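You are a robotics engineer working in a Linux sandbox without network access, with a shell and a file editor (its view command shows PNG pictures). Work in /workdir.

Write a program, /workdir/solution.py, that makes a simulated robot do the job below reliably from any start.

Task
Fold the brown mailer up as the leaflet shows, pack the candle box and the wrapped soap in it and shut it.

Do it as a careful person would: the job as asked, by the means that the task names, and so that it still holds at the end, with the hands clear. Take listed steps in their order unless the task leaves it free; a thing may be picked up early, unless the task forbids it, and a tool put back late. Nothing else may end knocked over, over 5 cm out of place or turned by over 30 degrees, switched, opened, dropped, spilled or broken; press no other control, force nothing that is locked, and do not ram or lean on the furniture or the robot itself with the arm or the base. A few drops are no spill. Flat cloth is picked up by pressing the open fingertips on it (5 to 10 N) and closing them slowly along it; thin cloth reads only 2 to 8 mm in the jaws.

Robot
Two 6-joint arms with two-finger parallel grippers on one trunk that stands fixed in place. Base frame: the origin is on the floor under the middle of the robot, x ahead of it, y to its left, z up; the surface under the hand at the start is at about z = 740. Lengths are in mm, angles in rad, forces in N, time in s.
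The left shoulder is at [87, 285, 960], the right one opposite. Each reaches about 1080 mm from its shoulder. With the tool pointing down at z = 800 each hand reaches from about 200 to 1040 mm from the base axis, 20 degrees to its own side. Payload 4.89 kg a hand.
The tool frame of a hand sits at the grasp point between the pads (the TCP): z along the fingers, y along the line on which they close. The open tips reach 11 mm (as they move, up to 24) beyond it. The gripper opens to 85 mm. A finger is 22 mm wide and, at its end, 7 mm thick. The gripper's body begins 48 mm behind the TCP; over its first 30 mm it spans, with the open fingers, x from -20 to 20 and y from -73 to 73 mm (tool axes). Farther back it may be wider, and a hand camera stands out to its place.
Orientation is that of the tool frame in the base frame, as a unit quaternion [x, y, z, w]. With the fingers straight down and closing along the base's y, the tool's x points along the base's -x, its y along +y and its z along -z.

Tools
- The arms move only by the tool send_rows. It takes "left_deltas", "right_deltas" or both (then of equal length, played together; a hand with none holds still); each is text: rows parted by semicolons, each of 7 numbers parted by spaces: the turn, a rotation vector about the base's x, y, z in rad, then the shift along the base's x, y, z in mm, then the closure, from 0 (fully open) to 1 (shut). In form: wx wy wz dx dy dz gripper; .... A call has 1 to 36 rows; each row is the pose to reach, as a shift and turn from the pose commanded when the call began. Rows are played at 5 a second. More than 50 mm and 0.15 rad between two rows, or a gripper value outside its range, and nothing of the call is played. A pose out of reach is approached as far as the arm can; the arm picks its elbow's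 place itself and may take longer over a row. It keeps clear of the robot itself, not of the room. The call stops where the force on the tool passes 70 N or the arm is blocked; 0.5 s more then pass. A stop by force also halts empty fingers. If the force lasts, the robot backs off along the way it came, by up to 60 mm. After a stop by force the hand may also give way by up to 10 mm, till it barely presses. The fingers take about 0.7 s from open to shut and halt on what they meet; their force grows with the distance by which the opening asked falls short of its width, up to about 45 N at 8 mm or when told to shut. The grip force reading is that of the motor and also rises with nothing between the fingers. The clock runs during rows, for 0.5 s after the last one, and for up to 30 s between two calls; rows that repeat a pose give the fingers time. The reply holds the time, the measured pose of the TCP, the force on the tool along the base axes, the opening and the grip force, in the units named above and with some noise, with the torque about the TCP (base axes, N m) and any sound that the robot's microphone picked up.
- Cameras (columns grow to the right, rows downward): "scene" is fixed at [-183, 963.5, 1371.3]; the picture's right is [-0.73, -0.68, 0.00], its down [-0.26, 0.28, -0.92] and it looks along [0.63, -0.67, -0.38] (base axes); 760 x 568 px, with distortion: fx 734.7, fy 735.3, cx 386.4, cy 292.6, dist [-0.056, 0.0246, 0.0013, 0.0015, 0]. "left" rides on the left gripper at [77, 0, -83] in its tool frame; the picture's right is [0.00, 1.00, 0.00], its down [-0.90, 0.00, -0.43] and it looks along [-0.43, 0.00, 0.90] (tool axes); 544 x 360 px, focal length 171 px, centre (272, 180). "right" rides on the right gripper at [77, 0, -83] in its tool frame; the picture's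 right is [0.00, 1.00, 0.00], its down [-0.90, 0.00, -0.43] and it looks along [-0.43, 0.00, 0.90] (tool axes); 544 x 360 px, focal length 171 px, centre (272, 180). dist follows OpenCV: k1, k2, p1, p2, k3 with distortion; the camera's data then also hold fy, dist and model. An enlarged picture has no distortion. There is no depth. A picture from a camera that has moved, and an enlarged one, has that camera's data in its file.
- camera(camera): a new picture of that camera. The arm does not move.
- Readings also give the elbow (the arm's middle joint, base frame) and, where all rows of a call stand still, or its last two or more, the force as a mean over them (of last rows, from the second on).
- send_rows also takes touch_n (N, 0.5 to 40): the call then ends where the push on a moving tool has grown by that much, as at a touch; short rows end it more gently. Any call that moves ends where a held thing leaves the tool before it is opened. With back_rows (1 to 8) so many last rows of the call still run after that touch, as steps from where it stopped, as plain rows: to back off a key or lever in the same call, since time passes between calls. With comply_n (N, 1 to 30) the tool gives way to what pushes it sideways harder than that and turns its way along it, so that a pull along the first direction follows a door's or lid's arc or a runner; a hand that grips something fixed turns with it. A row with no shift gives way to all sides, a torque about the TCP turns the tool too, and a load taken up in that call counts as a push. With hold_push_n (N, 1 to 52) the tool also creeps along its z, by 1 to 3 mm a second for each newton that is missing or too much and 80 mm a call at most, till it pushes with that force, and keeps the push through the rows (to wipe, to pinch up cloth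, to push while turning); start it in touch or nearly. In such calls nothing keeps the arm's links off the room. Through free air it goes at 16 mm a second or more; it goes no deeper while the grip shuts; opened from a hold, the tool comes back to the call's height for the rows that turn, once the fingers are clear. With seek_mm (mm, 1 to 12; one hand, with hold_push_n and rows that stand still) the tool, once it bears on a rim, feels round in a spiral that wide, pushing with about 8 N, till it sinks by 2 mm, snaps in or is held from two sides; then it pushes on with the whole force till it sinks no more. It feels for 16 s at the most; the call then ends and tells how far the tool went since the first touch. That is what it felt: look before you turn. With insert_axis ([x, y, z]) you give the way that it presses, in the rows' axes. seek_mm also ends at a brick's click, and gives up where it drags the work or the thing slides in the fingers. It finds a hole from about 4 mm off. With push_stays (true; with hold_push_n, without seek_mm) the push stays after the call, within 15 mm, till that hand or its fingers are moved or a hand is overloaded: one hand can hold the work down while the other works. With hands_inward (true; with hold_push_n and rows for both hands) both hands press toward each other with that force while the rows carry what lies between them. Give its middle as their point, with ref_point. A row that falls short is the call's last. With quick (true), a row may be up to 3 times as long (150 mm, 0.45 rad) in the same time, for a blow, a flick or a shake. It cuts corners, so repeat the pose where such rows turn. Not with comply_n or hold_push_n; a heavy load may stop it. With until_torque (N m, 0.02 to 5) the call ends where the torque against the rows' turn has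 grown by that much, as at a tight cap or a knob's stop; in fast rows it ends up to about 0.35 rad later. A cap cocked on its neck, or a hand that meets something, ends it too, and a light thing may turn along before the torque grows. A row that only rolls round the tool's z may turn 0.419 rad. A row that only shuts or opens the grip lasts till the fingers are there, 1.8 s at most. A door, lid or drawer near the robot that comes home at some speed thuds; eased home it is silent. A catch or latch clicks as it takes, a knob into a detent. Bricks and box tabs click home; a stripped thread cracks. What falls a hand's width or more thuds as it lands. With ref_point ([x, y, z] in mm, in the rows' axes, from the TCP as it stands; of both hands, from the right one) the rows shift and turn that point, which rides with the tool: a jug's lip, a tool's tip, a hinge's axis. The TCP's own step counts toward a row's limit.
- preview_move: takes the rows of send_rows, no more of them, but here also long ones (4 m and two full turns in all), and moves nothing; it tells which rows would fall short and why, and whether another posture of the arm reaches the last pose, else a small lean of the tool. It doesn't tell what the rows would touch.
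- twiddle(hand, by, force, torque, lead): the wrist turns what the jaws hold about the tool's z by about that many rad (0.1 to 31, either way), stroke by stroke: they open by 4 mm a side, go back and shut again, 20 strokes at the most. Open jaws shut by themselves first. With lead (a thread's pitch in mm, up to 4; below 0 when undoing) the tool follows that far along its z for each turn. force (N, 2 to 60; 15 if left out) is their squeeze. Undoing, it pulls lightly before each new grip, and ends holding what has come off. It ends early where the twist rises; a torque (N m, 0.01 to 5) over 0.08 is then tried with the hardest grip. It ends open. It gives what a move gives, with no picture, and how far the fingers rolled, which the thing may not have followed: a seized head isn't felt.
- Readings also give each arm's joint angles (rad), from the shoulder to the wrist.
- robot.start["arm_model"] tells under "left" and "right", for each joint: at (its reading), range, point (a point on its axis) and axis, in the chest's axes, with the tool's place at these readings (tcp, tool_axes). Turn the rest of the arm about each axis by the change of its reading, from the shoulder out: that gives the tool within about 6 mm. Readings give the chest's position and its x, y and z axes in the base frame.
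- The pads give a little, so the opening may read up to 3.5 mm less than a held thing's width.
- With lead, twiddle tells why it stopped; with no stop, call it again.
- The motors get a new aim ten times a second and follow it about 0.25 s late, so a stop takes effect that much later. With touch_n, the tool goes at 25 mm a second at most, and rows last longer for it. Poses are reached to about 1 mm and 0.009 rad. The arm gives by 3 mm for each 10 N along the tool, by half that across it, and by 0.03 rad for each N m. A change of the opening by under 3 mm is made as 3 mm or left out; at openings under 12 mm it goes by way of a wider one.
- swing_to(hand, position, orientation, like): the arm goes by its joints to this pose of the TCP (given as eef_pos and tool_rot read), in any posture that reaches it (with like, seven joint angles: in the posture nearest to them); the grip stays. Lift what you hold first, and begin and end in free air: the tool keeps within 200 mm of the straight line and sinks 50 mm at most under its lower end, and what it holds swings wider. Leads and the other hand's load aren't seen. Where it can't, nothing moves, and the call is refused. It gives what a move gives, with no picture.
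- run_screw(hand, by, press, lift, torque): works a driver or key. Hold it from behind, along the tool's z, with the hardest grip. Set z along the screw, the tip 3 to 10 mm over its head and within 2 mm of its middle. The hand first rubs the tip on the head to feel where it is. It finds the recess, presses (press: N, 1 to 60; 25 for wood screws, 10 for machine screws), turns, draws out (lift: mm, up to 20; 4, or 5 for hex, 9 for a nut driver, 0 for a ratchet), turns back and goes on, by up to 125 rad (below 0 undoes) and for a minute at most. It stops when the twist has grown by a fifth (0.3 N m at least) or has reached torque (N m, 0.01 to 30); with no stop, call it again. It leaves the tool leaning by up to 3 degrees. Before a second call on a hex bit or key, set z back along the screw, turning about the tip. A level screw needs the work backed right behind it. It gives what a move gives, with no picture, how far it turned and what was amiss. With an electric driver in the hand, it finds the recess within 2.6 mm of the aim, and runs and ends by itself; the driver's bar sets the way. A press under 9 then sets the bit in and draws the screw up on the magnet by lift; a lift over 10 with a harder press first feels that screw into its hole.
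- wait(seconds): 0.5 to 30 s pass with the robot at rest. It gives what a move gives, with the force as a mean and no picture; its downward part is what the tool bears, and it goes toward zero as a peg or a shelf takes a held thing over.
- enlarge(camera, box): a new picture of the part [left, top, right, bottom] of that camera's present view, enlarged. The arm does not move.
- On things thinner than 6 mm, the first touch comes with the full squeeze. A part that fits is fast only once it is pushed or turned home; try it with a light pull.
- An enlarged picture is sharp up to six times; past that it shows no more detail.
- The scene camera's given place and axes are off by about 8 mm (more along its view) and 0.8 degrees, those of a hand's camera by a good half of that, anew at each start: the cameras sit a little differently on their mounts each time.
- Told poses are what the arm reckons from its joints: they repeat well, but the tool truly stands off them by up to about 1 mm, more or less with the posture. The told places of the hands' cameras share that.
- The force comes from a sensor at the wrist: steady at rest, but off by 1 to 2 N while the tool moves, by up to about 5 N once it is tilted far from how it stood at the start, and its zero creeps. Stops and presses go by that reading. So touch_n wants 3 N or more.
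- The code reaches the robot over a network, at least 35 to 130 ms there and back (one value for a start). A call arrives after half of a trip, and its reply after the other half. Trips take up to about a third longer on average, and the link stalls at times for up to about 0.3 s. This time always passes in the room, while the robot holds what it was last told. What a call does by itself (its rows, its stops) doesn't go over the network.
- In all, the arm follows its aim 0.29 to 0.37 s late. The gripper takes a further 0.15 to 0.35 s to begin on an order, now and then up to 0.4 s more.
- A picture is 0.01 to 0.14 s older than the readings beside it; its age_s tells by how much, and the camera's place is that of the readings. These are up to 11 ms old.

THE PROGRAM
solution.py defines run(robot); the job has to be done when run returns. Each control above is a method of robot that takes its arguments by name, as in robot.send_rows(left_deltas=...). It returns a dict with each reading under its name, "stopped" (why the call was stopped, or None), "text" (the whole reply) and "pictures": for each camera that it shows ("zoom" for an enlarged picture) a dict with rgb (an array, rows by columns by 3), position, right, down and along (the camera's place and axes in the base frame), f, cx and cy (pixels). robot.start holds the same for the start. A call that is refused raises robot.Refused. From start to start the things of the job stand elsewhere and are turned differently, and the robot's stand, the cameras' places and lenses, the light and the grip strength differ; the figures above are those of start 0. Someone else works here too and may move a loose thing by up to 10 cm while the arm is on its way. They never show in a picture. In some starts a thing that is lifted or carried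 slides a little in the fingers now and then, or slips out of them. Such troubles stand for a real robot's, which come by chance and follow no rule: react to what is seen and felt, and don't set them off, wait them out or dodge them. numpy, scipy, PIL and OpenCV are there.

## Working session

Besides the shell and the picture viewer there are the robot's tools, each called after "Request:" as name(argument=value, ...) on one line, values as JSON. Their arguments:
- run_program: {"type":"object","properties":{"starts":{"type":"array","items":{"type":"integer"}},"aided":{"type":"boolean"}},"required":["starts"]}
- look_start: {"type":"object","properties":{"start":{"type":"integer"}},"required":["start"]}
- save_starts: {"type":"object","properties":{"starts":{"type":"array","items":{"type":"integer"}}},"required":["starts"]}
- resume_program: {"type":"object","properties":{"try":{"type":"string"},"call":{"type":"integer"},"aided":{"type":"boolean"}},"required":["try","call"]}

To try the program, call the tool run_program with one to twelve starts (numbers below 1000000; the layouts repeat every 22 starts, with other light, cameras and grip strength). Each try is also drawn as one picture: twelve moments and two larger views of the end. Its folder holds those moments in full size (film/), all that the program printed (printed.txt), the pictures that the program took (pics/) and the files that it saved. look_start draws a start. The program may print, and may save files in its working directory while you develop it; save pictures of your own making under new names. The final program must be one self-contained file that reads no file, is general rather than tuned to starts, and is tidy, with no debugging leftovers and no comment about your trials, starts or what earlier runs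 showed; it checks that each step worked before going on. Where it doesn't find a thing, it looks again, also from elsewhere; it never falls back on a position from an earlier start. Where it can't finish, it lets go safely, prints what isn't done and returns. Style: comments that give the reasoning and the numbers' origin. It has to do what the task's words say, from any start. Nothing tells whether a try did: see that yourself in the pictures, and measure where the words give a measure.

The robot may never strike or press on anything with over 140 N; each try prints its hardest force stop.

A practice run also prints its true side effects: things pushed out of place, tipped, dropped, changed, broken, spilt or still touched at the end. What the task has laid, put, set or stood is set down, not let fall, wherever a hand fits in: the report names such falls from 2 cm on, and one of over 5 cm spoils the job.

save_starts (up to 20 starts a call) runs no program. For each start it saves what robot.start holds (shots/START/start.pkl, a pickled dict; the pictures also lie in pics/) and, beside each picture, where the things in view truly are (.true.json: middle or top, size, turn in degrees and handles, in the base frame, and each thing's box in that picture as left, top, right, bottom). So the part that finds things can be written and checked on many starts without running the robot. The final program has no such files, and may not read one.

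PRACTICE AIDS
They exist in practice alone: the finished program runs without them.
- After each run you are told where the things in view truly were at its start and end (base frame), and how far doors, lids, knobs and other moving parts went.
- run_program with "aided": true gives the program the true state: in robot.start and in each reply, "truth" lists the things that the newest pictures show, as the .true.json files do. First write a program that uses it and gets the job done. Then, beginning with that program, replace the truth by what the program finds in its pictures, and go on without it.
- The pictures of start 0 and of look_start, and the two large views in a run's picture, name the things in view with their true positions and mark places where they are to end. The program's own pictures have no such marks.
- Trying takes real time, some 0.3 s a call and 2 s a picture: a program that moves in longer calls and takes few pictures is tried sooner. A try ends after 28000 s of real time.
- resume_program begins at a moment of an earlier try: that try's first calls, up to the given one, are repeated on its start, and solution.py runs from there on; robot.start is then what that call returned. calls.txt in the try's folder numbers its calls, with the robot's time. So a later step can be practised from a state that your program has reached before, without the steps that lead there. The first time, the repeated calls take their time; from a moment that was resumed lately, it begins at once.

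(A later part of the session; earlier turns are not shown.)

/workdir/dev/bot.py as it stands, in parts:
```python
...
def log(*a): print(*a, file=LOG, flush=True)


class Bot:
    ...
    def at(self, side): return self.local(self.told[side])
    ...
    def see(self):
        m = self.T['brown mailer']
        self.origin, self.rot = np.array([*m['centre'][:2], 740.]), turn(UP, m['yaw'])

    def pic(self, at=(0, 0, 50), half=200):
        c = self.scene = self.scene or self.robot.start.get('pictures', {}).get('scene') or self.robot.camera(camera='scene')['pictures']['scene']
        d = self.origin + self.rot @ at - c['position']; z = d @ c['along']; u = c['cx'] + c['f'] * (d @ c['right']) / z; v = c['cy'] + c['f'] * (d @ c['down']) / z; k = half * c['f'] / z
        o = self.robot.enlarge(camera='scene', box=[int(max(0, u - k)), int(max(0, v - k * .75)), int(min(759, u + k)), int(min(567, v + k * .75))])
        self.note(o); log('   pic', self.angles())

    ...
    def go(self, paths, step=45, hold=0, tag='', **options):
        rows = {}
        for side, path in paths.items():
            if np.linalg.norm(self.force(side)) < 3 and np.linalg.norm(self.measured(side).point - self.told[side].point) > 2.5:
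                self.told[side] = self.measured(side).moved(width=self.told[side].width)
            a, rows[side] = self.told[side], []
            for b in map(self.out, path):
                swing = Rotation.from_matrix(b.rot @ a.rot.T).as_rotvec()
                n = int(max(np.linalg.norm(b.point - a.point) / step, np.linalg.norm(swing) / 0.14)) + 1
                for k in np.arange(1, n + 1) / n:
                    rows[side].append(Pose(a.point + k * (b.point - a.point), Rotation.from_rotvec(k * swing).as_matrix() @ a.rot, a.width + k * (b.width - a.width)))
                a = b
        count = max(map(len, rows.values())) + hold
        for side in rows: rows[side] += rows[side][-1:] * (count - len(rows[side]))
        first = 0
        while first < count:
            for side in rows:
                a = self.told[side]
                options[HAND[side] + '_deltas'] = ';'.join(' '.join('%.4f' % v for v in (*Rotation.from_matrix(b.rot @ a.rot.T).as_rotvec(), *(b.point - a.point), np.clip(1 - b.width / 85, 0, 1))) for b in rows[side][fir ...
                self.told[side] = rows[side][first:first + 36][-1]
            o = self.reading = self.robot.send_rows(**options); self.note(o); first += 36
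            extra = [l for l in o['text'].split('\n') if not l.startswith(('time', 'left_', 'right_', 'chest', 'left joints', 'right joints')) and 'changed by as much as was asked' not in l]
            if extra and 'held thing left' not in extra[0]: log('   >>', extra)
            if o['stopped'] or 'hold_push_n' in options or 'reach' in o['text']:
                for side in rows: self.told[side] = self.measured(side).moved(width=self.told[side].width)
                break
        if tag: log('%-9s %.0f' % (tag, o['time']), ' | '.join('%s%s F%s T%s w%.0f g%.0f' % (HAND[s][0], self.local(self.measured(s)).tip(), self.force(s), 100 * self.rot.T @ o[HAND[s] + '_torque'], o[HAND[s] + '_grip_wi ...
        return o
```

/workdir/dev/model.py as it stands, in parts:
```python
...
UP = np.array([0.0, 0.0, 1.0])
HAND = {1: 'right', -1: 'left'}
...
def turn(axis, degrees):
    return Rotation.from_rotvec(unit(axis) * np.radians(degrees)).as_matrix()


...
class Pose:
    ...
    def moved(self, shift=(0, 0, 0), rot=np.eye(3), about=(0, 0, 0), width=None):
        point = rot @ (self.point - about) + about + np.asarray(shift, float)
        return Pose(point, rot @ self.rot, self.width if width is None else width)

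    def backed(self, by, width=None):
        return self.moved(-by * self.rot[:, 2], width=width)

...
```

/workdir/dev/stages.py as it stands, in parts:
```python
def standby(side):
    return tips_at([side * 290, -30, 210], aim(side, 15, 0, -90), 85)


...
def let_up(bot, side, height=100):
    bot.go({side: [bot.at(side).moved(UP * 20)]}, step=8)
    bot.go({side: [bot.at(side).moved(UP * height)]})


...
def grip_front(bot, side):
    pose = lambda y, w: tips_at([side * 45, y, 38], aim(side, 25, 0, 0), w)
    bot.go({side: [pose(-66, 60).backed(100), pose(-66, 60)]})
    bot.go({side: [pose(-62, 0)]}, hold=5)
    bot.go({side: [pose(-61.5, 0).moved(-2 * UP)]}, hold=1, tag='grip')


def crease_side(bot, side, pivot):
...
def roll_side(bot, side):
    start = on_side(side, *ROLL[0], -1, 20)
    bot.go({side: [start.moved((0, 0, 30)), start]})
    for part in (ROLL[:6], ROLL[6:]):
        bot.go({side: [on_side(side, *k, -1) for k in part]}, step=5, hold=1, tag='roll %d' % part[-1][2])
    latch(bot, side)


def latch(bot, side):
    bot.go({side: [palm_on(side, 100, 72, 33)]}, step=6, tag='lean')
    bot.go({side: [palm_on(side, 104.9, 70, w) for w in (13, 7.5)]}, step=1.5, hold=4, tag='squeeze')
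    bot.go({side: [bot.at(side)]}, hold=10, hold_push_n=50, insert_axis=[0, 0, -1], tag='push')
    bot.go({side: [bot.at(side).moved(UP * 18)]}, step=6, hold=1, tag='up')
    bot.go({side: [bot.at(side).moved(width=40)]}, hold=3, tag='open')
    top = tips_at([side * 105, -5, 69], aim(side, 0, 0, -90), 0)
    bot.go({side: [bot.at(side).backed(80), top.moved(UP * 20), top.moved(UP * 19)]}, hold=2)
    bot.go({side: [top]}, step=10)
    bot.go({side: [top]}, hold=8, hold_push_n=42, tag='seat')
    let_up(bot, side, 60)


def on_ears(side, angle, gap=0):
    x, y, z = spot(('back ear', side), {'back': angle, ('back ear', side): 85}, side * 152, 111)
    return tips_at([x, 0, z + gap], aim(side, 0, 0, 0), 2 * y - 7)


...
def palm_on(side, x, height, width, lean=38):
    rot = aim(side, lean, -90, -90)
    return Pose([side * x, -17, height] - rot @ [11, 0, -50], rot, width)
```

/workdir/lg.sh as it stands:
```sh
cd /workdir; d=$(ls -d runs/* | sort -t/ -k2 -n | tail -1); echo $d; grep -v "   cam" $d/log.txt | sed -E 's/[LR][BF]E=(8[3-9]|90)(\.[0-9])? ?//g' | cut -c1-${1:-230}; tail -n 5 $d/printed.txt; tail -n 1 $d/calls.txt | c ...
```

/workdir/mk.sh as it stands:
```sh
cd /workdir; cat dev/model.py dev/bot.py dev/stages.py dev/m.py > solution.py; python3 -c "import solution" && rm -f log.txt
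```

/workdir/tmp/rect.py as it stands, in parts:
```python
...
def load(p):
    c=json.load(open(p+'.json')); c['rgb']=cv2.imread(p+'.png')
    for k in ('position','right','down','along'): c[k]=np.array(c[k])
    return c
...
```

```bash
cd /workdir; sh lg.sh
```

```text
runs/039_start2
lean      254 r[101.  36.  21.] F[-1. -1.  1.] T[-3.  2.  3.] w34 g1 (21)  M[564   2 741] -89 t0 BW=91.3 RIW=92.5 ROW=88.8 RWT=69.3
squeeze   257 r[105.  37.  19.] F[-0.  2.  2.] T[ 3. -0.  5.] w10 g9 (21)  M[564   2 741] -89 t0 BW=91.3 RIW=110.8 ROW=90 RWT=69.2
press     258 r[105.  37.  19.] F[ 2.  0. 15.] T[ 1. -2.  9.] w10 g9 (20)  M[564   2 741] -89 t0 BW=91.3 RIW=111.2 ROW=90 RWT=68.8
press     260 r[105.  37.  18.] F[ 3. -0. 31.] T[-32.  -5.   7.] w10 g9 (20)  M[564   2 741] -89 t0 BW=91.3 RIW=111.1 ROW=90 RWT=68.9
press     262 r[105.  37.  17.] F[ 4. -3. 46.] T[-78.  -5.   6.] w10 g10 (19)  M[564   2 741] -89 t0 BW=91.3 RIW=110.3 ROW=90 RWT=69.7
press     263 r[105.  37.  17.] F[ 4. -2. 51.] T[-108.   -4.    6.] w10 g9 (19)  M[564   2 741] -89 t0 BW=91.3 RIW=109.8 ROW=89.9 RWT=70.2
press     264 r[105.  36.  17.] F[ 5. -2. 56.] T[-127.   -2.    9.] w10 g9 (19)  M[564   2 741] -89 t0 BW=91.3 RIW=109.4 ROW=89.9 RWT=70.7
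press     266 r[105.  36.  16.] F[ 4. -2. 61.] T[-142.   -6.    6.] w10 g9 (19)  M[564   2 741] -89 t0 BW=91.3 RIW=109.1 ROW=89.9 RWT=71
press     267 r[105.  36.  16.] F[ 5. -1. 65.] T[-159.   -4.    7.] w10 g10 (19)  M[564   2 741] -89 t0 BW=91.3 RIW=108.8 ROW=89.9 RWT=71.2
   >> ['heard: click, click']
wait      270 r[105.  36.  14.] F[ 3. -1. 61.] T[-170.  -29.  -11.] w10 g10 (20)  M[564   2 741] -89 t0 BW=91.2 RIW=85.6 ROW=89.7 RWT=94.8
up        273 r[105.  36.  16.] F[-3. -0. -0.] T[-70. -28. -18.] w10 g10 (21)  M[564   2 742] -89 t0 BW=91.2 RIW=85.6 ROW=89.6 RWT=94.8
open      275 r[105.  36.  19.] F[-0.  1. -0.] T[-4.  0.  3.] w40 g0 (21)  M[564   2 741] -89 t0 BW=91.2 RIW=85.6 ROW=89.6 RWT=93.7
108 274.9 s send_rows
```

```bash
cd /workdir; python3 - <<'E'
import re
s=open('dev/stages.py').read()
a=s.index('def latch('); b=s.index('def on_ears')
s=s[:a]+'''def latch(bot, side):
    bot.go({side: [palm_on(side, 100, 72, 33)]}, step=6, tag='lean')
    bot.go({side: [palm_on(side, 104.9, 70, w) for w in (13, 7.5)]}, step=1.5, hold=4, tag='squeeze')
    bot.go({side: [palm_on(side, 104.9, 52, 7.5)]}, step=4, hold=1, tag='press')
    heard = bot.go({side: [bot.at(side).moved(width=22)]}, hold=6, tag='free')['text']
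    for force in (58, 66):
        if 'click' not in heard:
            heard = bot.go({side: [bot.at(side).moved(-UP * 0.42 * (force - bot.force(side)[2]))]}, step=2, hold=8, tag='push')['text']
    bot.go({side: [palm_on(side, 105, 72, 22)]}, step=6, tag='up')
    bot.go({side: [palm_on(side, 105, 72, 40).backed(80)]})
    return 'click' in heard


'''+s[b:]
open('dev/stages.py','w').write(s)
s=open('dev/bot.py').read()
s=s.replace("""                break
        if tag""","""                break
        if tag""")
open('dev/bot.py','w').write(s)
E
cat > dev/m.py <<'E'


def run(robot):
    bot = Bot(robot); bot.origin, bot.rot = np.array([564., 2, 740]), turn(UP, -89)
    log(latch(bot, 1))
    let_up(bot, -1)
    bot.go({s: [standby(s)] for s in HAND}, tag='done'); bot.see()
    grip_front(bot, 1); crease_side(bot, -1, 110); roll_side(bot, -1)
    bot.go({1: [bot.at(1).moved(width=40)]}, hold=3)
    bot.go({1: [bot.at(1).backed(80)]})
    bot.go({s: [standby(s)] for s in HAND}, tag='done'); bot.pic()
E
sh mk.sh
```

```text
(no output)
```

Request:
resume_program(try="034_start2", call=96, aided=true)

```text
start 2: the program ran to its end; ended at 342 s after 36 calls; force stops 2, the hardest at 75 N; side effects: none; picture: runs/040_start2/film.png
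truly, at the start (base frame, mm): brown mailer middle [634.0, -88.0, 741.0], turned -100.0 degrees; candle box middle [610.0, 306.0, 749.0], turned 125.0 degrees; brown mailer inside top [638.0, -89.0, 743.0], turned -100.0 degrees; wrapped soap middle [623.0, -494.0, 750.0], turned 11.0 degrees; brown mailer left front ear middle [567.0, 59.0, 741.0], turned to -0.0 degrees (shut 90.0, open 0.0); brown mailer right inner wall middle [597.0, -294.0, 741.0], turned to 0.0 degrees (shut 90.0, open 0.0); brown mailer right wall top middle [603.0, -260.0, 741.0], turned to 0.0 degrees (shut 90.0, open 0.0); brown mailer right front ear middle [520.0, -202.0, 741.0], turned to -0.0 degrees (shut 90.0, open 0.0); brown mailer right outer wall middle [609.0, -226.0, 741.0], turned to 0.0 degrees (shut 90.0, open 0.0); brown mailer left wall top middle [665.0, 84.0, 741.0], turned to 0.0 degrees (shut 90.0, open 0.0); brown mailer left outer wall middle [658.0, 50.0, 741.0], turned to 0.0 degrees (shut 90.0, open 0.0); brown mailer left inner wall middle [671.0, 118.0, 741.0], turned to 0.0 degrees (shut 90.0, open 0.0); brown mailer front wall middle [542.0, -72.0, 741.0], turned to 0.0 degrees (shut 90.0, open 0.0); brown mailer right back ear middle [701.0, -234.0, 741.0], turned to 0.0 degrees (shut 90.0, open 0.0); brown mailer left back ear middle [747.0, 26.0, 741.0], turned to 0.0 degrees (shut 90.0, open 0.0); brown mailer back wall middle [726.0, -104.0, 741.0], turned to -0.0 degrees (shut 90.0, open 0.0)
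truly, at the end (base frame, mm): brown mailer middle [565.0, 2.0, 741.0], turned -93.0 degrees; candle box middle [611.0, 306.0, 749.0], turned 126.0 degrees; brown mailer inside top [569.0, 2.0, 743.0], turned -93.0 degrees; wrapped soap middle [623.0, -494.0, 750.0], turned 11.0 degrees; brown mailer left lid wing middle [638.0, 119.0, 865.0], turned to -1.0 degrees (shut 90.0, open 0.0); brown mailer right wall top middle [557.0, -147.0, 793.0], turned to 43.0 degrees (shut 90.0, open 0.0); brown mailer right lid wing middle [627.0, -122.0, 865.0], turned to -1.4 degrees (shut 90.0, open 0.0); brown mailer right inner wall middle [559.0, -119.0, 809.0], turned to 63.6 degrees (shut 90.0, open 0.0); brown mailer left wall top middle [570.0, 107.0, 805.0], turned to 78.7 degrees (shut 90.0, open 0.0); brown mailer right outer wall middle [558.0, -127.0, 765.0], turned to 49.1 degrees (shut 90.0, open 0.0); brown mailer left outer wall middle [570.0, 110.0, 773.0], turned to 89.7 degrees (shut 90.0, open 0.0); brown mailer left front ear middle [536.0, 109.0, 772.0], turned to 89.6 degrees (shut 90.0, open 0.0); brown mailer right front ear middle [525.0, -103.0, 772.0], turned to 86.4 degrees (shut 90.0, open 0.0); brown mailer left inner wall middle [570.0, 103.0, 775.0], turned to 100.5 degrees (shut 90.0, open 0.0); brown mailer left back ear middle [605.0, 105.0, 773.0], turned to 89.5 degrees (shut 90.0, open 0.0); brown mailer right back ear middle [595.0, -107.0, 773.0], turned to 84.7 degrees (shut 90.0, open 0.0)
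truly, parts that move: brown mailer left front ear turns from 90 (shut) to 0 (open) degrees: -0 at the start, -0 to 90.3 on the way, 89.6 at the end; brown mailer right inner wall turns from 90 (shut) to 0 (open) degrees: 0 at the start, 0 to 111.1 on the way, 63.6 at the end; brown mailer right wall top turns from 90 (shut) to 0 (open) degrees: 0 at the start, 0 to 75.4 on the way, 43 at the end; brown mailer right front ear turns from 90 (shut) to 0 (open) degrees: -0 at the start, -0 to 89.6 on the way, 86.4 at the end; brown mailer right outer wall turns from 90 (shut) to 0 (open) degrees: 0 at the start, 0 to 90 on the way, 49.1 at the end; brown mailer left wall top turns from 90 (shut) to 0 (open) degrees: 0 at the start, -0.3 to 80.1 on the way, 78.7 at the end; brown mailer left outer wall turns from 90 (shut) to 0 (open) degrees: 0 at the start, 0 to 90.4 on the way, 89.7 at the end; brown mailer left inner wall turns from 90 (shut) to 0 (open) degrees: 0 at the start, 0 to 123.2 on the way, 100.5 at the end
```

```bash
cd /workdir; sh lg.sh
```

```text
runs/040_start2
lean      254 r[101.  36.  21.] F[-1. -1.  1.] T[0. 0. 1.] w34 g1 (20)  M[564   2 741] -89 t0 BW=91.3 RIW=92.7 ROW=88.9 RWT=69.2
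squeeze   257 r[105.  37.  19.] F[-2.  2.  3.] T[ 2. -3.  0.] w10 g11 (21)  M[564   2 741] -89 t0 BW=91.3 RIW=111.1 ROW=90 RWT=68.9
press     259 r[105.  37.  18.] F[ 3. -0. 41.] T[-63.  -8.   6.] w10 g11 (20)  M[564   2 741] -89 t0 BW=91.3 RIW=110.8 ROW=90 RWT=69.2
free      262 r[105.  36.  18.] F[-0.  2.  1.] T[-7.  1.  2.] w22 g1 (20)  M[564   2 741] -89 t0 BW=91.3 RIW=106.1 ROW=89.8 RWT=67
   >> ['stops so far: 1, the hardest at 75 N', 'stopped in row 9 (right hand): the force on the tool passed its limit at 75 N (the readings are from after the stop); the commanded pose is now the measured one']
push      265 r[104.  35.  15.] F[-1.  1.  5.] T[-26.  -5.   2.] w22 g1 (5) STOP M[565   1 741] -88 t0 BW=90.1 RIW=98.5 ROW=89.7 RWT=73.2
   >> ['stops so far: 1, the hardest at 75 N']
push      270 r[104.  34.  13.] F[ 4. -2. 61.] T[-214.   17.   19.] w22 g0 (5)  M[565   1 741] -88 t0 BW=89.9 RIW=96 ROW=89.2 RWT=75.4
   >> ['stops so far: 1, the hardest at 75 N']
up        271 r[105.  38.  19.] F[0. 1. 0.] T[-4.  5.  6.] w22 g1 (6)  M[565   1 742] -89 t0 BW=89.6 RIW=98.3 ROW=89.3 RWT=73.7
   >> ['stops so far: 1, the hardest at 75 N']
False
   >> ['stops so far: 1, the hardest at 75 N']
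   >> ['stops so far: 1, the hardest at 75 N']
   >> ['stops so far: 1, the hardest at 75 N']
done      279 r[290. -29. 208.] F[ 0. -0.  0.] T[-3.  7.  2.] w85 g0 | l[-289.  -29.  209.] F[-1. -0. -0.] T[  4. -12.   0.] w85 g0  M[555  -1 741] -93 t0 LBE=79.2 LFE=80.8 RIW=64 ROW=51.3 RWT=43.3
   >> ['stops so far: 1, the hardest at 75 N']
   >> ['stops so far: 1, the hardest at 75 N']
   >> ['stops so far: 1, the hardest at 75 N']
grip      286 r[ 45. -61.  38.] F[-1. -1.  9.] T[  2. -37.  -1.] w3 g41 (-0)  M[556  -3 742] -93 t0 BW=77.2 FW=89.9 LBE=79.2 LFE=80.8 RIW=63.7 ROW=50.3 RWT=43
   >> ['stops so far: 1, the hardest at 75 N']
rolled    288 r[ 48. -61.  43.] F[ 1. -1.  4.] T[  3. -40.  -6.] w3 g41 | l[-226.   -7.   29.] F[-2. -1. -1.] T[  7. -39.   5.] w85 g0  M[556  -4 750] -93 t5 BW=77 FW=89.6 LBE=79.2 LFE=80.8 RIW=63.7 ROW=50.3 RWT=43
   >> ['stops so far: 1, the hardest at 75 N']
under     290 l[-196.   -7.   29.] F[-2. -1. -2.] T[  6. -48.   3.] w85 g0 (5)  M[556  -4 750] -93 t5 BW=77 FW=89.6 LBE=79.2 LFE=80.8 RIW=63.7 ROW=50.3 RWT=43
   >> ['stops so far: 1, the hardest at 75 N']
down      291 r[ 45. -60.  38.] F[ 3. -1.  8.] T[  2. -43.  -8.] w3 g41 (-2)  M[556  -3 742] -93 t0 BW=76.9 FW=89.8 LBE=79.2 LFE=80.8 LOW=4.2 LWT=1.8 RIW=63.7 ROW=50.3 RWT=43
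   >> ['stops so far: 1, the hardest at 75 N']
50        294 l[-151.   -7.  114.] F[-3. -1. -3.] T[  1. -44.  -1.] w85 g0 (7)  M[557  -3 742] -93 t0 FW=89.5 LBE=79.2 LIW=8.2 LOW=41.1 LWT=9.1 RIW=63.7 ROW=50.3 RWT=43
   >> ['stops so far: 1, the hardest at 75 N']
crease    301 l[-50.  -7.  82.] F[-3. -0.  5.] T[-8.  5.  1.] w76 g2 (8)  M[556  -3 741] -93 t0 BW=75.7 FW=89.6 LBE=96.3 LIW=10.6 LOW=90.4 LWT=52.9 RIW=63.7 ROW=50.3 RWT=43
   >> ['stops so far: 1, the hardest at 75 N']
back      305 l[-160.   -7.  103.] F[-1. -1. -2.] T[  5. -33.   2.] w75 g0 (8)  M[556  -2 742] -93 t0 FW=89.7 LOW=46.8 LWT=24.4 RIW=63.7 ROW=50.3 RWT=43
   >> ['stops so far: 1, the hardest at 75 N']
   >> ['stops so far: 1, the hardest at 75 N']
roll 24   313 l[-93.  -6.  50.] F[-1. -0.  4.] T[  2. -17.   0.] w48 g2 (6)  M[556  -3 741] -93 t0 FW=89.7 LBE=95 LIW=69.5 LOW=90.4 LWT=48.4 RIW=63.6 ROW=50.3 RWT=43
   >> ['stops so far: 1, the hardest at 75 N']
roll 70   316 l[-92.  -6.  36.] F[18. -6. 37.] T[-27. -20. -11.] w40 g25 (3)  M[556  -2 742] -93 t0 FW=89.4 LIW=109.3 LOW=89.3 LWT=38.5 RIW=63.6 ROW=50.3 RWT=43
   >> ['stops so far: 1, the hardest at 75 N']
lean      319 l[-91.  27.  31.] F[ 24. -27.  21.] T[-41.  31.  23.] w51 g32 (-2)  M[570  -3 742] -97 t0 BW=78.6 FW=84 LIW=113.7 LOW=89.5 LWT=41.9 RIW=63.6 ROW=50.3 RWT=43
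   >> ['stops so far: 1, the hardest at 75 N']
squeeze   321 l[-95.  30.  26.] F[ 28. -22.  14.] T[-37.  42.  -6.] w44 g27 (-1)  M[570  -3 742] -97 t0 BW=80.4 FW=84.1 LIW=123.2 LOW=90.4 LWT=52.4 RIW=63.6 ROW=50.3 RWT=43
   >> ['stops so far: 1, the hardest at 75 N']
press     323 l[-96.  30.  24.] F[ 24. -19.  52.] T[-47. 101. -21.] w44 g27 (-1)  M[571  -3 742] -97 t0 BW=81.6 FW=84.1 LIW=122 LOW=90.4 LWT=57.1 RIW=63.6 ROW=50.3 RWT=43
   >> ["left hand out of reach, approached as far as the arm can: row 1 (row 1: the arm can't take that pose from this posture; short by 0.0 mm and 0.052 rad)", 'stops so far: 1, the hardest at 75 N']
free      325 l[-90.  21.  26.] F[ 2. -5. -2.] T[-25. -13.   5.] w41 g30 (7)  M[564  -7 742] -95 t1 BW=82.1 FW=84.3 LIW=120 LOW=90.4 LWT=59.5 RIW=63.6 ROW=50.3 RWT=43
   >> ['stops so far: 2, the hardest at 75 N', 'stopped in row 7 (left hand): the force on the tool passed its limit at 74 N (the readings are from after the stop); the commanded pose is now the measured one']
push      327 l[-92.  28.  18.] F[ 1. -5.  2.] T[-10. -31. -33.] w45 g29 (3) STOP M[568  -4 742] -96 t0 BW=82.5 FW=86 LIW=118.7 LOW=90.4 LWT=61 RIW=63.6 ROW=50.2 RWT=43
   >> ['stops so far: 2, the hardest at 75 N']
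push      332 l[-93.  27.  15.] F[-1. -9. 56.] T[-253.   61.  -33.] w47 g29 (-0)  M[567  -3 742] -96 t0 BW=83.5 FW=86.1 LIW=102.6 LOW=90.4 LWT=77.7 RIW=63.6 ROW=50.2 RWT=43
   >> ['heard: click, click', 'stops so far: 2, the hardest at 75 N']
up        334 l[-99.  31.  20.] F[ 15. -17.  -1.] T[ -37.  -20. -121.] w46 g29 (-2)  M[572   2 744] -95 t1 BW=86.4 FW=85.8 LIW=100.3 LOW=89.9 LWT=80.1 RIW=63.6 ROW=50.2 RWT=43
   >> ['stops so far: 2, the hardest at 75 N', 'stopped in row 2 (left hand): the held thing left the tool; the commanded pose is now the measured one']
   >> ['stops so far: 2, the hardest at 75 N']
   >> ['stops so far: 2, the hardest at 75 N']
   >> ['stops so far: 2, the hardest at 75 N']
done      342 r[290. -30. 210.] F[-0. -0.  0.] T[ 0. -3.  0.] w85 g0 | l[-290.  -30.  210.] F[-0. -0. -1.] T[  1. -13.  -2.] w85 g0  M[565   2 741] -93 t0 LIW=100.5 LOW=89.7 LWT=78.7 RIW=63.6 ROW=49.1 RWT=43
   pic M[565   2 741] -93 t0 LIW=100.5 LOW=89.7 LWT=78.7 RIW=63.6 ROW=49.1 RWT=43
132 341.8 s enlarge
```

```bash
cd /workdir; python3 - <<'E'
s=open('dev/stages.py').read()
a=s.index('def latch('); b=s.index('def on_ears')
s=s[:a]+'''def latch(bot, side):
    swung = lambda height, angle: palm_on(side, 105, height, 24).moved(rot=turn((0, -side, 0), angle), about=(side * 105, -17, height))
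    bot.go({side: [palm_on(side, 100, 72, 33)]}, step=6, tag='lean')
    bot.go({side: [swung(72, 0), swung(64, 0)]}, step=2, hold=1, tag='narrow')
    bot.go({side: [swung(64, a) for a in np.linspace(2, 12, 6)]}, hold=1, tag='swing')
    for force in (35, 45, 50, 55, 60, 64, 64, 64):
        heard = bot.go({side: [bot.at(side).moved(-UP * 0.42 * (force - bot.force(side)[2]))]}, step=2, hold=8, tag='push')['text']
        if 'click' in heard: break
    bot.go({side: [swung(72, 0)]}, step=6, tag='up')
    bot.go({side: [palm_on(side, 105, 72, 40).backed(80)]})
    return 'click' in heard


'''+s[b:]
open('dev/stages.py','w').write(s)
s=open('dev/bot.py').read()
s=s.replace("'chest', 'left joints'","'chest', 'stops so far', 'left joints'")
open('dev/bot.py','w').write(s)
E
cat > dev/m.py <<'E'


def run(robot):
    bot = Bot(robot); bot.origin, bot.rot = np.array([564., 2, 740]), turn(UP, -89)
    if not latch(bot, 1): return
    let_up(bot, -1)
    bot.go({s: [standby(s)] for s in HAND}, tag='done'); bot.see()
    grip_front(bot, 1); crease_side(bot, -1, 110); roll_side(bot, -1)
    bot.go({1: [bot.at(1).moved(width=40)]}, hold=3)
    bot.go({1: [bot.at(1).backed(80)]})
    bot.go({s: [standby(s)] for s in HAND}, tag='done'); bot.pic()
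E
sh mk.sh
```

```text
(no output)
```

Request:
resume_program(try="034_start2", call=96, aided=true)

```text
start 2: the program ran to its end; ended at 354 s after 43 calls; force stops 1, the hardest at 92 N; side effects: none; picture: runs/041_start2/film.png
truly, at the start (base frame, mm): brown mailer middle [634.0, -88.0, 741.0], turned -100.0 degrees; candle box middle [610.0, 306.0, 749.0], turned 125.0 degrees; brown mailer inside top [638.0, -89.0, 743.0], turned -100.0 degrees; wrapped soap middle [623.0, -494.0, 750.0], turned 11.0 degrees; brown mailer left front ear middle [567.0, 59.0, 741.0], turned to -0.0 degrees (shut 90.0, open 0.0); brown mailer right inner wall middle [597.0, -294.0, 741.0], turned to 0.0 degrees (shut 90.0, open 0.0); brown mailer right wall top middle [603.0, -260.0, 741.0], turned to 0.0 degrees (shut 90.0, open 0.0); brown mailer right front ear middle [520.0, -202.0, 741.0], turned to -0.0 degrees (shut 90.0, open 0.0); brown mailer right outer wall middle [609.0, -226.0, 741.0], turned to 0.0 degrees (shut 90.0, open 0.0); brown mailer left wall top middle [665.0, 84.0, 741.0], turned to 0.0 degrees (shut 90.0, open 0.0); brown mailer left outer wall middle [658.0, 50.0, 741.0], turned to 0.0 degrees (shut 90.0, open 0.0); brown mailer left inner wall middle [671.0, 118.0, 741.0], turned to 0.0 degrees (shut 90.0, open 0.0); brown mailer front wall middle [542.0, -72.0, 741.0], turned to 0.0 degrees (shut 90.0, open 0.0); brown mailer right back ear middle [701.0, -234.0, 741.0], turned to 0.0 degrees (shut 90.0, open 0.0); brown mailer left back ear middle [747.0, 26.0, 741.0], turned to 0.0 degrees (shut 90.0, open 0.0); brown mailer back wall middle [726.0, -104.0, 741.0], turned to -0.0 degrees (shut 90.0, open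 0.0)
truly, at the end (base frame, mm): brown mailer middle [565.0, 2.0, 741.0], turned -89.0 degrees; candle box middle [611.0, 306.0, 749.0], turned 126.0 degrees; brown mailer inside top [569.0, 2.0, 743.0], turned -89.0 degrees; wrapped soap middle [623.0, -494.0, 750.0], turned 11.0 degrees; brown mailer left lid wing middle [626.0, 124.0, 865.0], turned to -1.1 degrees (shut 90.0, open 0.0); brown mailer right lid wing middle [632.0, -117.0, 865.0], turned to -1.4 degrees (shut 90.0, open 0.0); brown mailer left wall top middle [563.0, 108.0, 806.0], turned to 71.5 degrees (shut 90.0, open 0.0); brown mailer right wall top middle [568.0, -103.0, 804.0], turned to 93.6 degrees (shut 90.0, open 0.0); brown mailer left outer wall middle [563.0, 111.0, 773.0], turned to 89.5 degrees (shut 90.0, open 0.0); brown mailer right outer wall middle [568.0, -106.0, 773.0], turned to 89.6 degrees (shut 90.0, open 0.0); brown mailer left front ear middle [529.0, 107.0, 772.0], turned to 89.5 degrees (shut 90.0, open 0.0); brown mailer right front ear middle [534.0, -104.0, 772.0], turned to 89.5 degrees (shut 90.0, open 0.0); brown mailer left inner wall middle [563.0, 101.0, 776.0], turned to 102.5 degrees (shut 90.0, open 0.0); brown mailer right inner wall middle [568.0, -99.0, 773.0], turned to 85.7 degrees (shut 90.0, open 0.0); brown mailer left back ear middle [597.0, 108.0, 772.0], turned to 89.5 degrees (shut 90.0, open 0.0); brown mailer tuck flap middle [631.0, 4.0, 952.0], turned to 0.3 degrees (shut 90.0, open 0.0)
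truly, parts that move: brown mailer left front ear turns from 90 (shut) to 0 (open) degrees: -0 at the start, -0 to 90 on the way, 89.5 at the end; brown mailer right inner wall turns from 90 (shut) to 0 (open) degrees: 0 at the start, 0 to 110 on the way, 85.7 at the end; brown mailer right wall top turns from 90 (shut) to 0 (open) degrees: 0 at the start, 0 to 94.8 on the way, 93.6 at the end; brown mailer right front ear turns from 90 (shut) to 0 (open) degrees: -0 at the start, -0 to 89.6 on the way, 89.5 at the end; brown mailer right outer wall turns from 90 (shut) to 0 (open) degrees: 0 at the start, 0 to 89.9 on the way, 89.6 at the end; brown mailer left wall top turns from 90 (shut) to 0 (open) degrees: 0 at the start, -0.3 to 98.4 on the way, 71.5 at the end; brown mailer left outer wall turns from 90 (shut) to 0 (open) degrees: 0 at the start, 0 to 90.4 on the way, 89.5 at the end; brown mailer left inner wall turns from 90 (shut) to 0 (open) degrees: 0 at the start, 0 to 104.4 on the way, 102.5 at the end
```

```bash
cd /workdir; sh lg.sh
```

```text
runs/041_start2
lean      254 r[101.  36.  21.] F[-1. -1.  1.] T[-3.  2.  3.] w34 g1 (21)  M[564   2 741] -89 t0 BW=91.3 RIW=92.5 ROW=88.8 RWT=69.3
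narrow    256 r[105.  37.  17.] F[ 0.  0. 12.] T[-46.   7.   7.] w24 g0 (20)  M[564   2 741] -89 t0 BW=91.3 RIW=99.3 ROW=89.3 RWT=72.6
swing     258 r[111.  37.  19.] F[-12.   0.  12.] T[-30.  27.   2.] w25 g5 (20)  M[564   2 741] -89 t0 BW=91.3 RIW=109.6 ROW=89.9 RWT=69.3
push      262 r[112.  36.  18.] F[-8. -1. 34.] T[-99.  25.  -4.] w24 g3 (20)  M[564   2 741] -89 t0 BW=91.3 RIW=110 ROW=89.9 RWT=70
push      265 r[112.  36.  17.] F[-8. -1. 43.] T[-140.   24.   -8.] w24 g3 (20)  M[564   2 741] -89 t0 BW=91.3 RIW=109.4 ROW=89.9 RWT=70.6
push      267 r[112.  36.  17.] F[-8. -0. 50.] T[-167.   22.  -10.] w24 g3 (19)  M[564   2 741] -89 t0 BW=91.3 RIW=109 ROW=89.9 RWT=71
push      270 r[112.  36.  17.] F[-8. -2. 54.] T[-179.   23.  -10.] w24 g2 (19)  M[564   2 741] -89 t0 BW=91.3 RIW=108.9 ROW=89.9 RWT=71.2
   >> ['heard: click, click', 'stopped in row 6 (right hand): the force on the tool passed its limit at 92 N (the readings are from after the stop); the commanded pose is now the measured one']
push      272 r[112.  35.  14.] F[ 1. -2.  5.] T[-13.   4.   8.] w24 g0 (5) STOP M[564   1 741] -89 t0 BW=90.5 LFE=82.6 RIW=85.6 ROW=89.7 RWT=94.8
up        273 r[104.  38.  19.] F[-0.  1. -1.] T[ 2. -3.  1.] w24 g0 (5)  M[564   1 741] -89 t0 BW=90.3 LFE=82.4 RIW=85.7 ROW=89.6 RWT=93.7
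done      280 r[290. -29. 208.] F[-0. -0.  0.] T[0. 2. 1.] w85 g0 | l[-290.  -29.  210.] F[-1. -0. -1.] T[  6. -11.  -2.] w85 g0  M[565   1 741] -89 t0 LFE=82.1 RIW=85.7 ROW=89.6 RWT=93.7
grip      287 r[ 45. -61.  36.] F[ 1. -2.  7.] T[ -8. -54.  -4.] w3 g41 (-2)  M[565   2 742] -89 t0 BW=90.1 FW=90.2 LFE=82.1 RIW=85.7 ROW=89.6 RWT=93.7
rolled    289 r[ 49. -61.  42.] F[-0. -0.  6.] T[ -4. -39.   1.] w3 g41 | l[-226.   -8.   30.] F[-2. -0. -2.] T[ -1. -32.  -2.] w85 g0  M[566   0 752] -89 t5 BW=90.1 FW=90.1 LFE=82.1 RIW=85.7 ROW=89.6 RWT=93.7
under     290 l[-196.   -7.   29.] F[-2. -0. -2.] T[ -1. -40.  -3.] w85 g0 (5)  M[566   0 752] -89 t5 BW=90.1 FW=90.1 LFE=82.1 RIW=85.7 ROW=89.6 RWT=93.7
down      291 r[ 45. -60.  36.] F[ 3. -0.  5.] T[-5. 62.  0.] w3 g40 (-2)  M[566   1 742] -89 t0 BW=90.1 FW=90.1 LFE=82.1 LIW=1.8 LOW=4.6 LWT=2.1 RIW=85.7 ROW=89.6 RWT=93.7
50        295 l[-152.   -8.  114.] F[-2. -0. -3.] T[  2. -37.  -1.] w85 g0 (5)  M[566   1 742] -89 t0 FW=89.6 LIW=8.7 LOW=41.1 LWT=9.6 RIW=85.7 ROW=89.6 RWT=93.7
crease    301 l[-50.  -7.  81.] F[-3.  0.  3.] T[1. 5. 0.] w76 g3 (6)  M[566   0 741] -89 t0 FW=89.9 LIW=10.4 LOW=90.4 LWT=55.3 RIW=85.7 ROW=89.6 RWT=93.7
back      305 l[-161.   -7.  103.] F[-2. -0. -1.] T[  3. -29.   1.] w75 g0 (9)  M[566   1 742] -89 t0 FW=90 LOW=46.9 LWT=25.7 RIW=85.7 ROW=89.6 RWT=93.7
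roll 24   314 l[-94.  -8.  49.] F[-0. -0.  2.] T[  3. -20.   1.] w48 g1 (5)  M[566   1 741] -89 t0 FW=89.9 LIW=10.3 LOW=89.5 LWT=98.4 RIW=85.7 ROW=89.6 RWT=93.7
roll 70   316 l[-100.   -7.   19.] F[ 1. -0.  2.] T[ 6. -6.  1.] w34 g1 (4)  M[566   1 741] -89 t0 FW=89.9 LIW=58.7 LOW=89.3 LWT=98.4 RIW=85.7 ROW=89.6 RWT=93.7
lean      318 l[-100.   37.   21.] F[ 3. -2. -1.] T[24. 18. 18.] w34 g0 (5)  M[566   1 742] -89 t0 BW=89.6 FW=89.9 LIW=62 LOW=89.1 LWT=98.1 RIW=85.7 ROW=89.6 RWT=93.7
narrow    321 l[-101.   37.   19.] F[11. -5. 13.] T[ 14. -24.   4.] w26 g7 (3)  M[566   4 741] -88 t0 BW=89.6 FW=89.6 LIW=66.3 LOW=89.1 LWT=95.6 RIW=85.7 ROW=89.6 RWT=93.7
swing     323 l[-109.   37.   22.] F[18. -2. 14.] T[ 18. -35.   4.] w25 g10 (3)  M[566   4 741] -88 t0 BW=89.6 FW=89.4 LIW=97.4 LOW=89.3 LWT=74.4 RIW=85.7 ROW=89.6 RWT=93.7
push      325 l[-110.   37.   18.] F[ 4. -1.  1.] T[ 7. 14. 16.] w24 g5 (3) STOP M[566   5 742] -88 t0 BW=89.6 FW=89.4 LIW=103.8 LOW=89.7 LWT=70.6 RIW=85.7 ROW=89.6 RWT=93.6
push      329 l[-110.   36.   16.] F[ 1. -3. 40.] T[-132.   18.    9.] w24 g4 (-1)  M[566   5 742] -88 t0 BW=89.6 FW=89.3 LIW=104.4 LOW=90.2 LWT=70.1 RIW=85.7 ROW=89.6 RWT=93.6
push      332 l[-110.   36.   15.] F[ 0. -3. 50.] T[-168.   16.    6.] w24 g3 (-1)  M[565   5 742] -88 t0 BW=89.6 FW=89.3 LIW=104.4 LOW=90.3 LWT=70.1 RIW=85.7 ROW=89.6 RWT=93.6
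push      334 l[-109.   36.   15.] F[ 0. -3. 55.] T[-183.   15.    5.] w24 g3 (-1)  M[565   5 742] -88 t0 BW=89.6 FW=89.3 LIW=104.3 LOW=90.3 LWT=70.1 RIW=85.7 ROW=89.6 RWT=93.6
push      337 l[-109.   36.   15.] F[ 0. -3. 60.] T[-209.   16.    6.] w24 g3 (-1)  M[565   5 742] -88 t0 BW=89.6 FW=89.3 LIW=104.2 LOW=90.4 LWT=70.1 RIW=85.7 ROW=89.6 RWT=93.6
push      340 l[-109.   36.   15.] F[ 2. -5. 62.] T[-188.    6.    1.] w24 g4 (-1)  M[565   5 742] -88 t0 BW=89.6 FW=89.3 LIW=103.6 LOW=90.1 LWT=70.7 RIW=85.7 ROW=89.6 RWT=93.6
push      342 l[-109.   36.   15.] F[ 1. -5. 66.] T[-250.   11.    0.] w25 g5 (-1)  M[565   5 742] -88 t0 BW=89.6 FW=89.3 LIW=103.4 LOW=90.1 LWT=70.8 RIW=85.7 ROW=89.6 RWT=93.6
push      345 l[-109.   36.   15.] F[ 2. -5. 63.] T[-215.   10.   -1.] w25 g5 (-1)  M[565   5 742] -88 t0 BW=89.6 FW=89.3 LIW=103.2 LOW=89.9 LWT=71 RIW=85.7 ROW=89.6 RWT=93.6
up        346 l[-106.   37.   20.] F[ 3. -1. -2.] T[30. 29. 24.] w23 g0 (1)  M[566   4 742] -88 t0 BW=89.6 FW=89.4 LIW=102.6 LOW=89.5 LWT=71.5 RIW=85.7 ROW=89.6 RWT=93.6
done      354 r[290. -30. 210.] F[0. 0. 0.] T[-4.  1.  0.] w85 g0 | l[-290.  -29.  209.] F[-1. -1. -1.] T[ 13. -12.   1.] w85 g0  M[565   2 741] -89 t0 LIW=102.5 LOW=89.5 LWT=71.5 RIW=85.7 ROW=89.6 RWT=93.6
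   pic M[565   2 741] -89 t0 LIW=102.5 LOW=89.5 LWT=71.5 RIW=85.7 ROW=89.6 RWT=93.6
139 354.1 s enlarge
```

```bash
cd /workdir; grep -n "" runs/041_start2/calls.txt | sed -n 118,124p | cut -c1-100; python3 - <<'E'
s=open('dev/stages.py').read()
a=s.index('def latch('); b=s.index('def on_ears')
s=s[:a]+'''def latch(bot, side):
    swung = lambda height, angle: palm_on(side, 105, height, 24).moved(rot=turn((0, -side, 0), angle), about=(side * 105, -17, height))
    bot.go({side: [palm_on(side, 100, 72, 33)]}, step=6, tag='lean')
    bot.go({side: [palm_on(side, 104.9, 71, w) for w in (13, 0)]}, step=1.5, hold=4, tag='squeeze')
    bot.go({side: [swung(71, 0)]}, hold=3, tag='open')
    bot.go({side: [swung(64, 0)] + [swung(64, a) for a in np.linspace(2, 12, 6)]}, step=2, hold=1, tag='swing')
    for force in (35, 45, 50, 55, 60, 64, 64, 64):
        heard = bot.go({side: [bot.at(side).moved(-UP * 0.42 * (force - bot.force(side)[2]))]}, step=2, hold=8, tag='push')['text']
        if 'click' in heard: break
    bot.go({side: [swung(72, 0)]}, step=6, tag='up')
    bot.go({side: [palm_on(side, 105, 72, 40).backed(80)]})
    return 'click' in heard


'''+s[b:]
open('dev/stages.py','w').write(s)
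E
python3 - <<'E'
import json
for k in range(22):
    d={}
    for c in ('scene','left','right'):
        x=json.load(open('/workdir/shots/%d/pics/000_%s.true.json'%(k,c)))
        for t in (x if isinstance(x,list) else x['things']): d[t['name']]=t
    f=lambda n: (d[n]['centre'][:2],d[n]['yaw']) if n in d else None
    print(k,f('brown mailer'),f('candle box'),f('wrapped soap'))
E
cat runs/041_start2/calls.txt | awk '$2>312 && $2<322' | cut -c1-60
```

```text
118:118 305.2 s send_rows
119:119 306.5 s send_rows
120:120 314.2 s send_rows
121:121 316.5 s send_rows
122:122 318.4 s send_rows
123:123 320.9 s send_rows
124:124 322.9 s send_rows
0 ([760.0, 44.0], -64.0) ([778.0, 467.0], 83.0) ([661.0, -410.0], 5.0)
1 ([719.0, 64.0], -27.0) ([608.0, 369.0], 70.0) ([740.0, -285.0], 83.0)
2 ([634.0, -88.0], -100.0) ([610.0, 306.0], 125.0) ([623.0, -494.0], 11.0)
3 ([747.0, -68.0], -107.0) ([787.0, 336.0], -164.0) ([636.0, -421.0], -142.0)
4 ([789.0, -66.0], 42.0) ([800.0, 417.0], -3.0) ([833.0, -317.0], -118.0)
5 ([771.0, -32.0], -45.0) ([810.0, 338.0], 134.0) ([783.0, -397.0], 175.0)
6 ([723.0, 77.0], -99.0) ([856.0, 368.0], -36.0) ([705.0, -262.0], -110.0)
7 ([655.0, -25.0], 3.0) ([717.0, 411.0], -152.0) ([703.0, -387.0], -78.0)
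8 ([751.0, 10.0], -128.0) ([1009.0, 254.0], -123.0) ([844.0, -429.0], 54.0)
9 ([805.0, -85.0], 152.0) ([683.0, 271.0], 146.0) ([816.0, -378.0], 169.0)
10 ([646.0, 32.0], -72.0) ([645.0, 362.0], -120.0) ([587.0, -336.0], -48.0)
11 ([695.0, -66.0], -111.0) ([629.0, 284.0], 164.0) ([600.0, -354.0], 57.0)
12 ([718.0, -58.0], -89.0) ([653.0, 309.0], 6.0) ([651.0, -369.0], -175.0)
13 ([646.0, -84.0], -110.0) ([817.0, 97.0], 101.0) ([666.0, -493.0], 69.0)
14 ([703.0, -55.0], -60.0) ([786.0, 345.0], 49.0) ([730.0, -339.0], -148.0)
15 ([745.0, -247.0], -27.0) ([756.0, 214.0], -121.0) ([653.0, -505.0], -61.0)
16 ([842.0, 71.0], 40.0) ([790.0, 405.0], 13.0) ([839.0, -248.0], 5.0)
17 ([724.0, -54.0], -119.0) ([766.0, 314.0], 67.0) ([691.0, -358.0], -14.0)
18 ([754.0, -55.0], 27.0) ([704.0, 380.0], 57.0) ([782.0, -321.0], 27.0)
19 ([737.0, -8.0], -115.0) ([812.0, 371.0], 121.0) ([885.0, -399.0], 42.0)
20 ([638.0, 19.0], 30.0) ([597.0, 497.0], -63.0) ([580.0, -265.0], -45.0)
21 ([665.0, -72.0], -105.0) ([722.0, 259.0], -45.0) ([735.0, -425.0], 142.0)
120 314.2 s send_rows
121 316.5 s send_rows
122 318.4 s send_rows
123 320.9 s send_rows
```

```bash
cd /workdir; cat > dev/m.py <<'E'


def run(robot):
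    bot = Bot(robot); bot.origin, bot.rot = np.array([566., 1, 740]), turn(UP, -89)
    latch(bot, -1)
    bot.go({1: [bot.at(1).moved(width=40)]}, hold=3)
    bot.go({1: [bot.at(1).backed(80)]})
    bot.go({s: [standby(s)] for s in HAND}, tag='done'); bot.pic()
E
sh mk.sh
```

```text
(no output)
```

Request:
resume_program(try="041_start2", call=121, aided=true)

```text
start 2: the program ran to its end; ended at 359 s after 19 calls; force stops 1, the hardest at 92 N; side effects: none; picture: runs/042_start2/film.png
truly, at the start (base frame, mm): brown mailer middle [634.0, -88.0, 741.0], turned -100.0 degrees; candle box middle [610.0, 306.0, 749.0], turned 125.0 degrees; brown mailer inside top [638.0, -89.0, 743.0], turned -100.0 degrees; wrapped soap middle [623.0, -494.0, 750.0], turned 11.0 degrees; brown mailer left front ear middle [567.0, 59.0, 741.0], turned to -0.0 degrees (shut 90.0, open 0.0); brown mailer right inner wall middle [597.0, -294.0, 741.0], turned to 0.0 degrees (shut 90.0, open 0.0); brown mailer right wall top middle [603.0, -260.0, 741.0], turned to 0.0 degrees (shut 90.0, open 0.0); brown mailer right front ear middle [520.0, -202.0, 741.0], turned to -0.0 degrees (shut 90.0, open 0.0); brown mailer right outer wall middle [609.0, -226.0, 741.0], turned to 0.0 degrees (shut 90.0, open 0.0); brown mailer left wall top middle [665.0, 84.0, 741.0], turned to 0.0 degrees (shut 90.0, open 0.0); brown mailer left outer wall middle [658.0, 50.0, 741.0], turned to 0.0 degrees (shut 90.0, open 0.0); brown mailer left inner wall middle [671.0, 118.0, 741.0], turned to 0.0 degrees (shut 90.0, open 0.0); brown mailer front wall middle [542.0, -72.0, 741.0], turned to 0.0 degrees (shut 90.0, open 0.0); brown mailer right back ear middle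 [701.0, -234.0, 741.0], turned to 0.0 degrees (shut 90.0, open 0.0); brown mailer left back ear middle [747.0, 26.0, 741.0], turned to 0.0 degrees (shut 90.0, open 0.0); brown mailer back wall middle [726.0, -104.0, 741.0], turned to -0.0 degrees (shut 90.0, open 0.0)
truly, at the end (base frame, mm): brown mailer middle [566.0, 1.0, 742.0], turned -89.0 degrees; candle box middle [611.0, 306.0, 749.0], turned 126.0 degrees; brown mailer inside top [570.0, 1.0, 743.0], turned -89.0 degrees; wrapped soap middle [623.0, -494.0, 750.0], turned 11.0 degrees; brown mailer right lid wing middle [632.0, -119.0, 865.0], turned to -1.4 degrees (shut 90.0, open 0.0); brown mailer left lid wing middle [628.0, 122.0, 865.0], turned to -1.1 degrees (shut 90.0, open 0.0); brown mailer right wall top middle [568.0, -104.0, 804.0], turned to 93.6 degrees (shut 90.0, open 0.0); brown mailer left wall top middle [564.0, 106.0, 804.0], turned to 94.9 degrees (shut 90.0, open 0.0); brown mailer right outer wall middle [568.0, -108.0, 773.0], turned to 89.6 degrees (shut 90.0, open 0.0); brown mailer left outer wall middle [564.0, 109.0, 773.0], turned to 89.6 degrees (shut 90.0, open 0.0); brown mailer right front ear middle [533.0, -105.0, 772.0], turned to 89.5 degrees (shut 90.0, open 0.0); brown mailer left front ear middle [530.0, 105.0, 772.0], turned to 89.6 degrees (shut 90.0, open 0.0); brown mailer right inner wall middle [567.0, -101.0, 773.0], turned to 85.7 degrees (shut 90.0, open 0.0); brown mailer left inner wall middle [564.0, 103.0, 773.0], turned to 85.4 degrees (shut 90.0, open 0.0); brown mailer left back ear middle [598.0, 106.0, 772.0], turned to 89.5 degrees (shut 90.0, open 0.0); brown mailer tuck flap middle [631.0, 2.0, 952.0], turned to 0.3 degrees (shut 90.0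, open 0.0)
truly, parts that move: brown mailer left front ear turns from 90 (shut) to 0 (open) degrees: -0 at the start, -0 to 90 on the way, 89.6 at the end; brown mailer right inner wall turns from 90 (shut) to 0 (open) degrees: 0 at the start, 0 to 110 on the way, 85.7 at the end; brown mailer right wall top turns from 90 (shut) to 0 (open) degrees: 0 at the start, 0 to 94.8 on the way, 93.6 at the end; brown mailer right front ear turns from 90 (shut) to 0 (open) degrees: -0 at the start, -0 to 89.6 on the way, 89.5 at the end; brown mailer right outer wall turns from 90 (shut) to 0 (open) degrees: 0 at the start, 0 to 89.9 on the way, 89.6 at the end; brown mailer left wall top turns from 90 (shut) to 0 (open) degrees: 0 at the start, -0.3 to 98.4 on the way, 94.9 at the end; brown mailer left outer wall turns from 90 (shut) to 0 (open) degrees: 0 at the start, 0 to 90.4 on the way, 89.6 at the end; brown mailer left inner wall turns from 90 (shut) to 0 (open) degrees: 0 at the start, 0 to 103.1 on the way, 85.4 at the end
```

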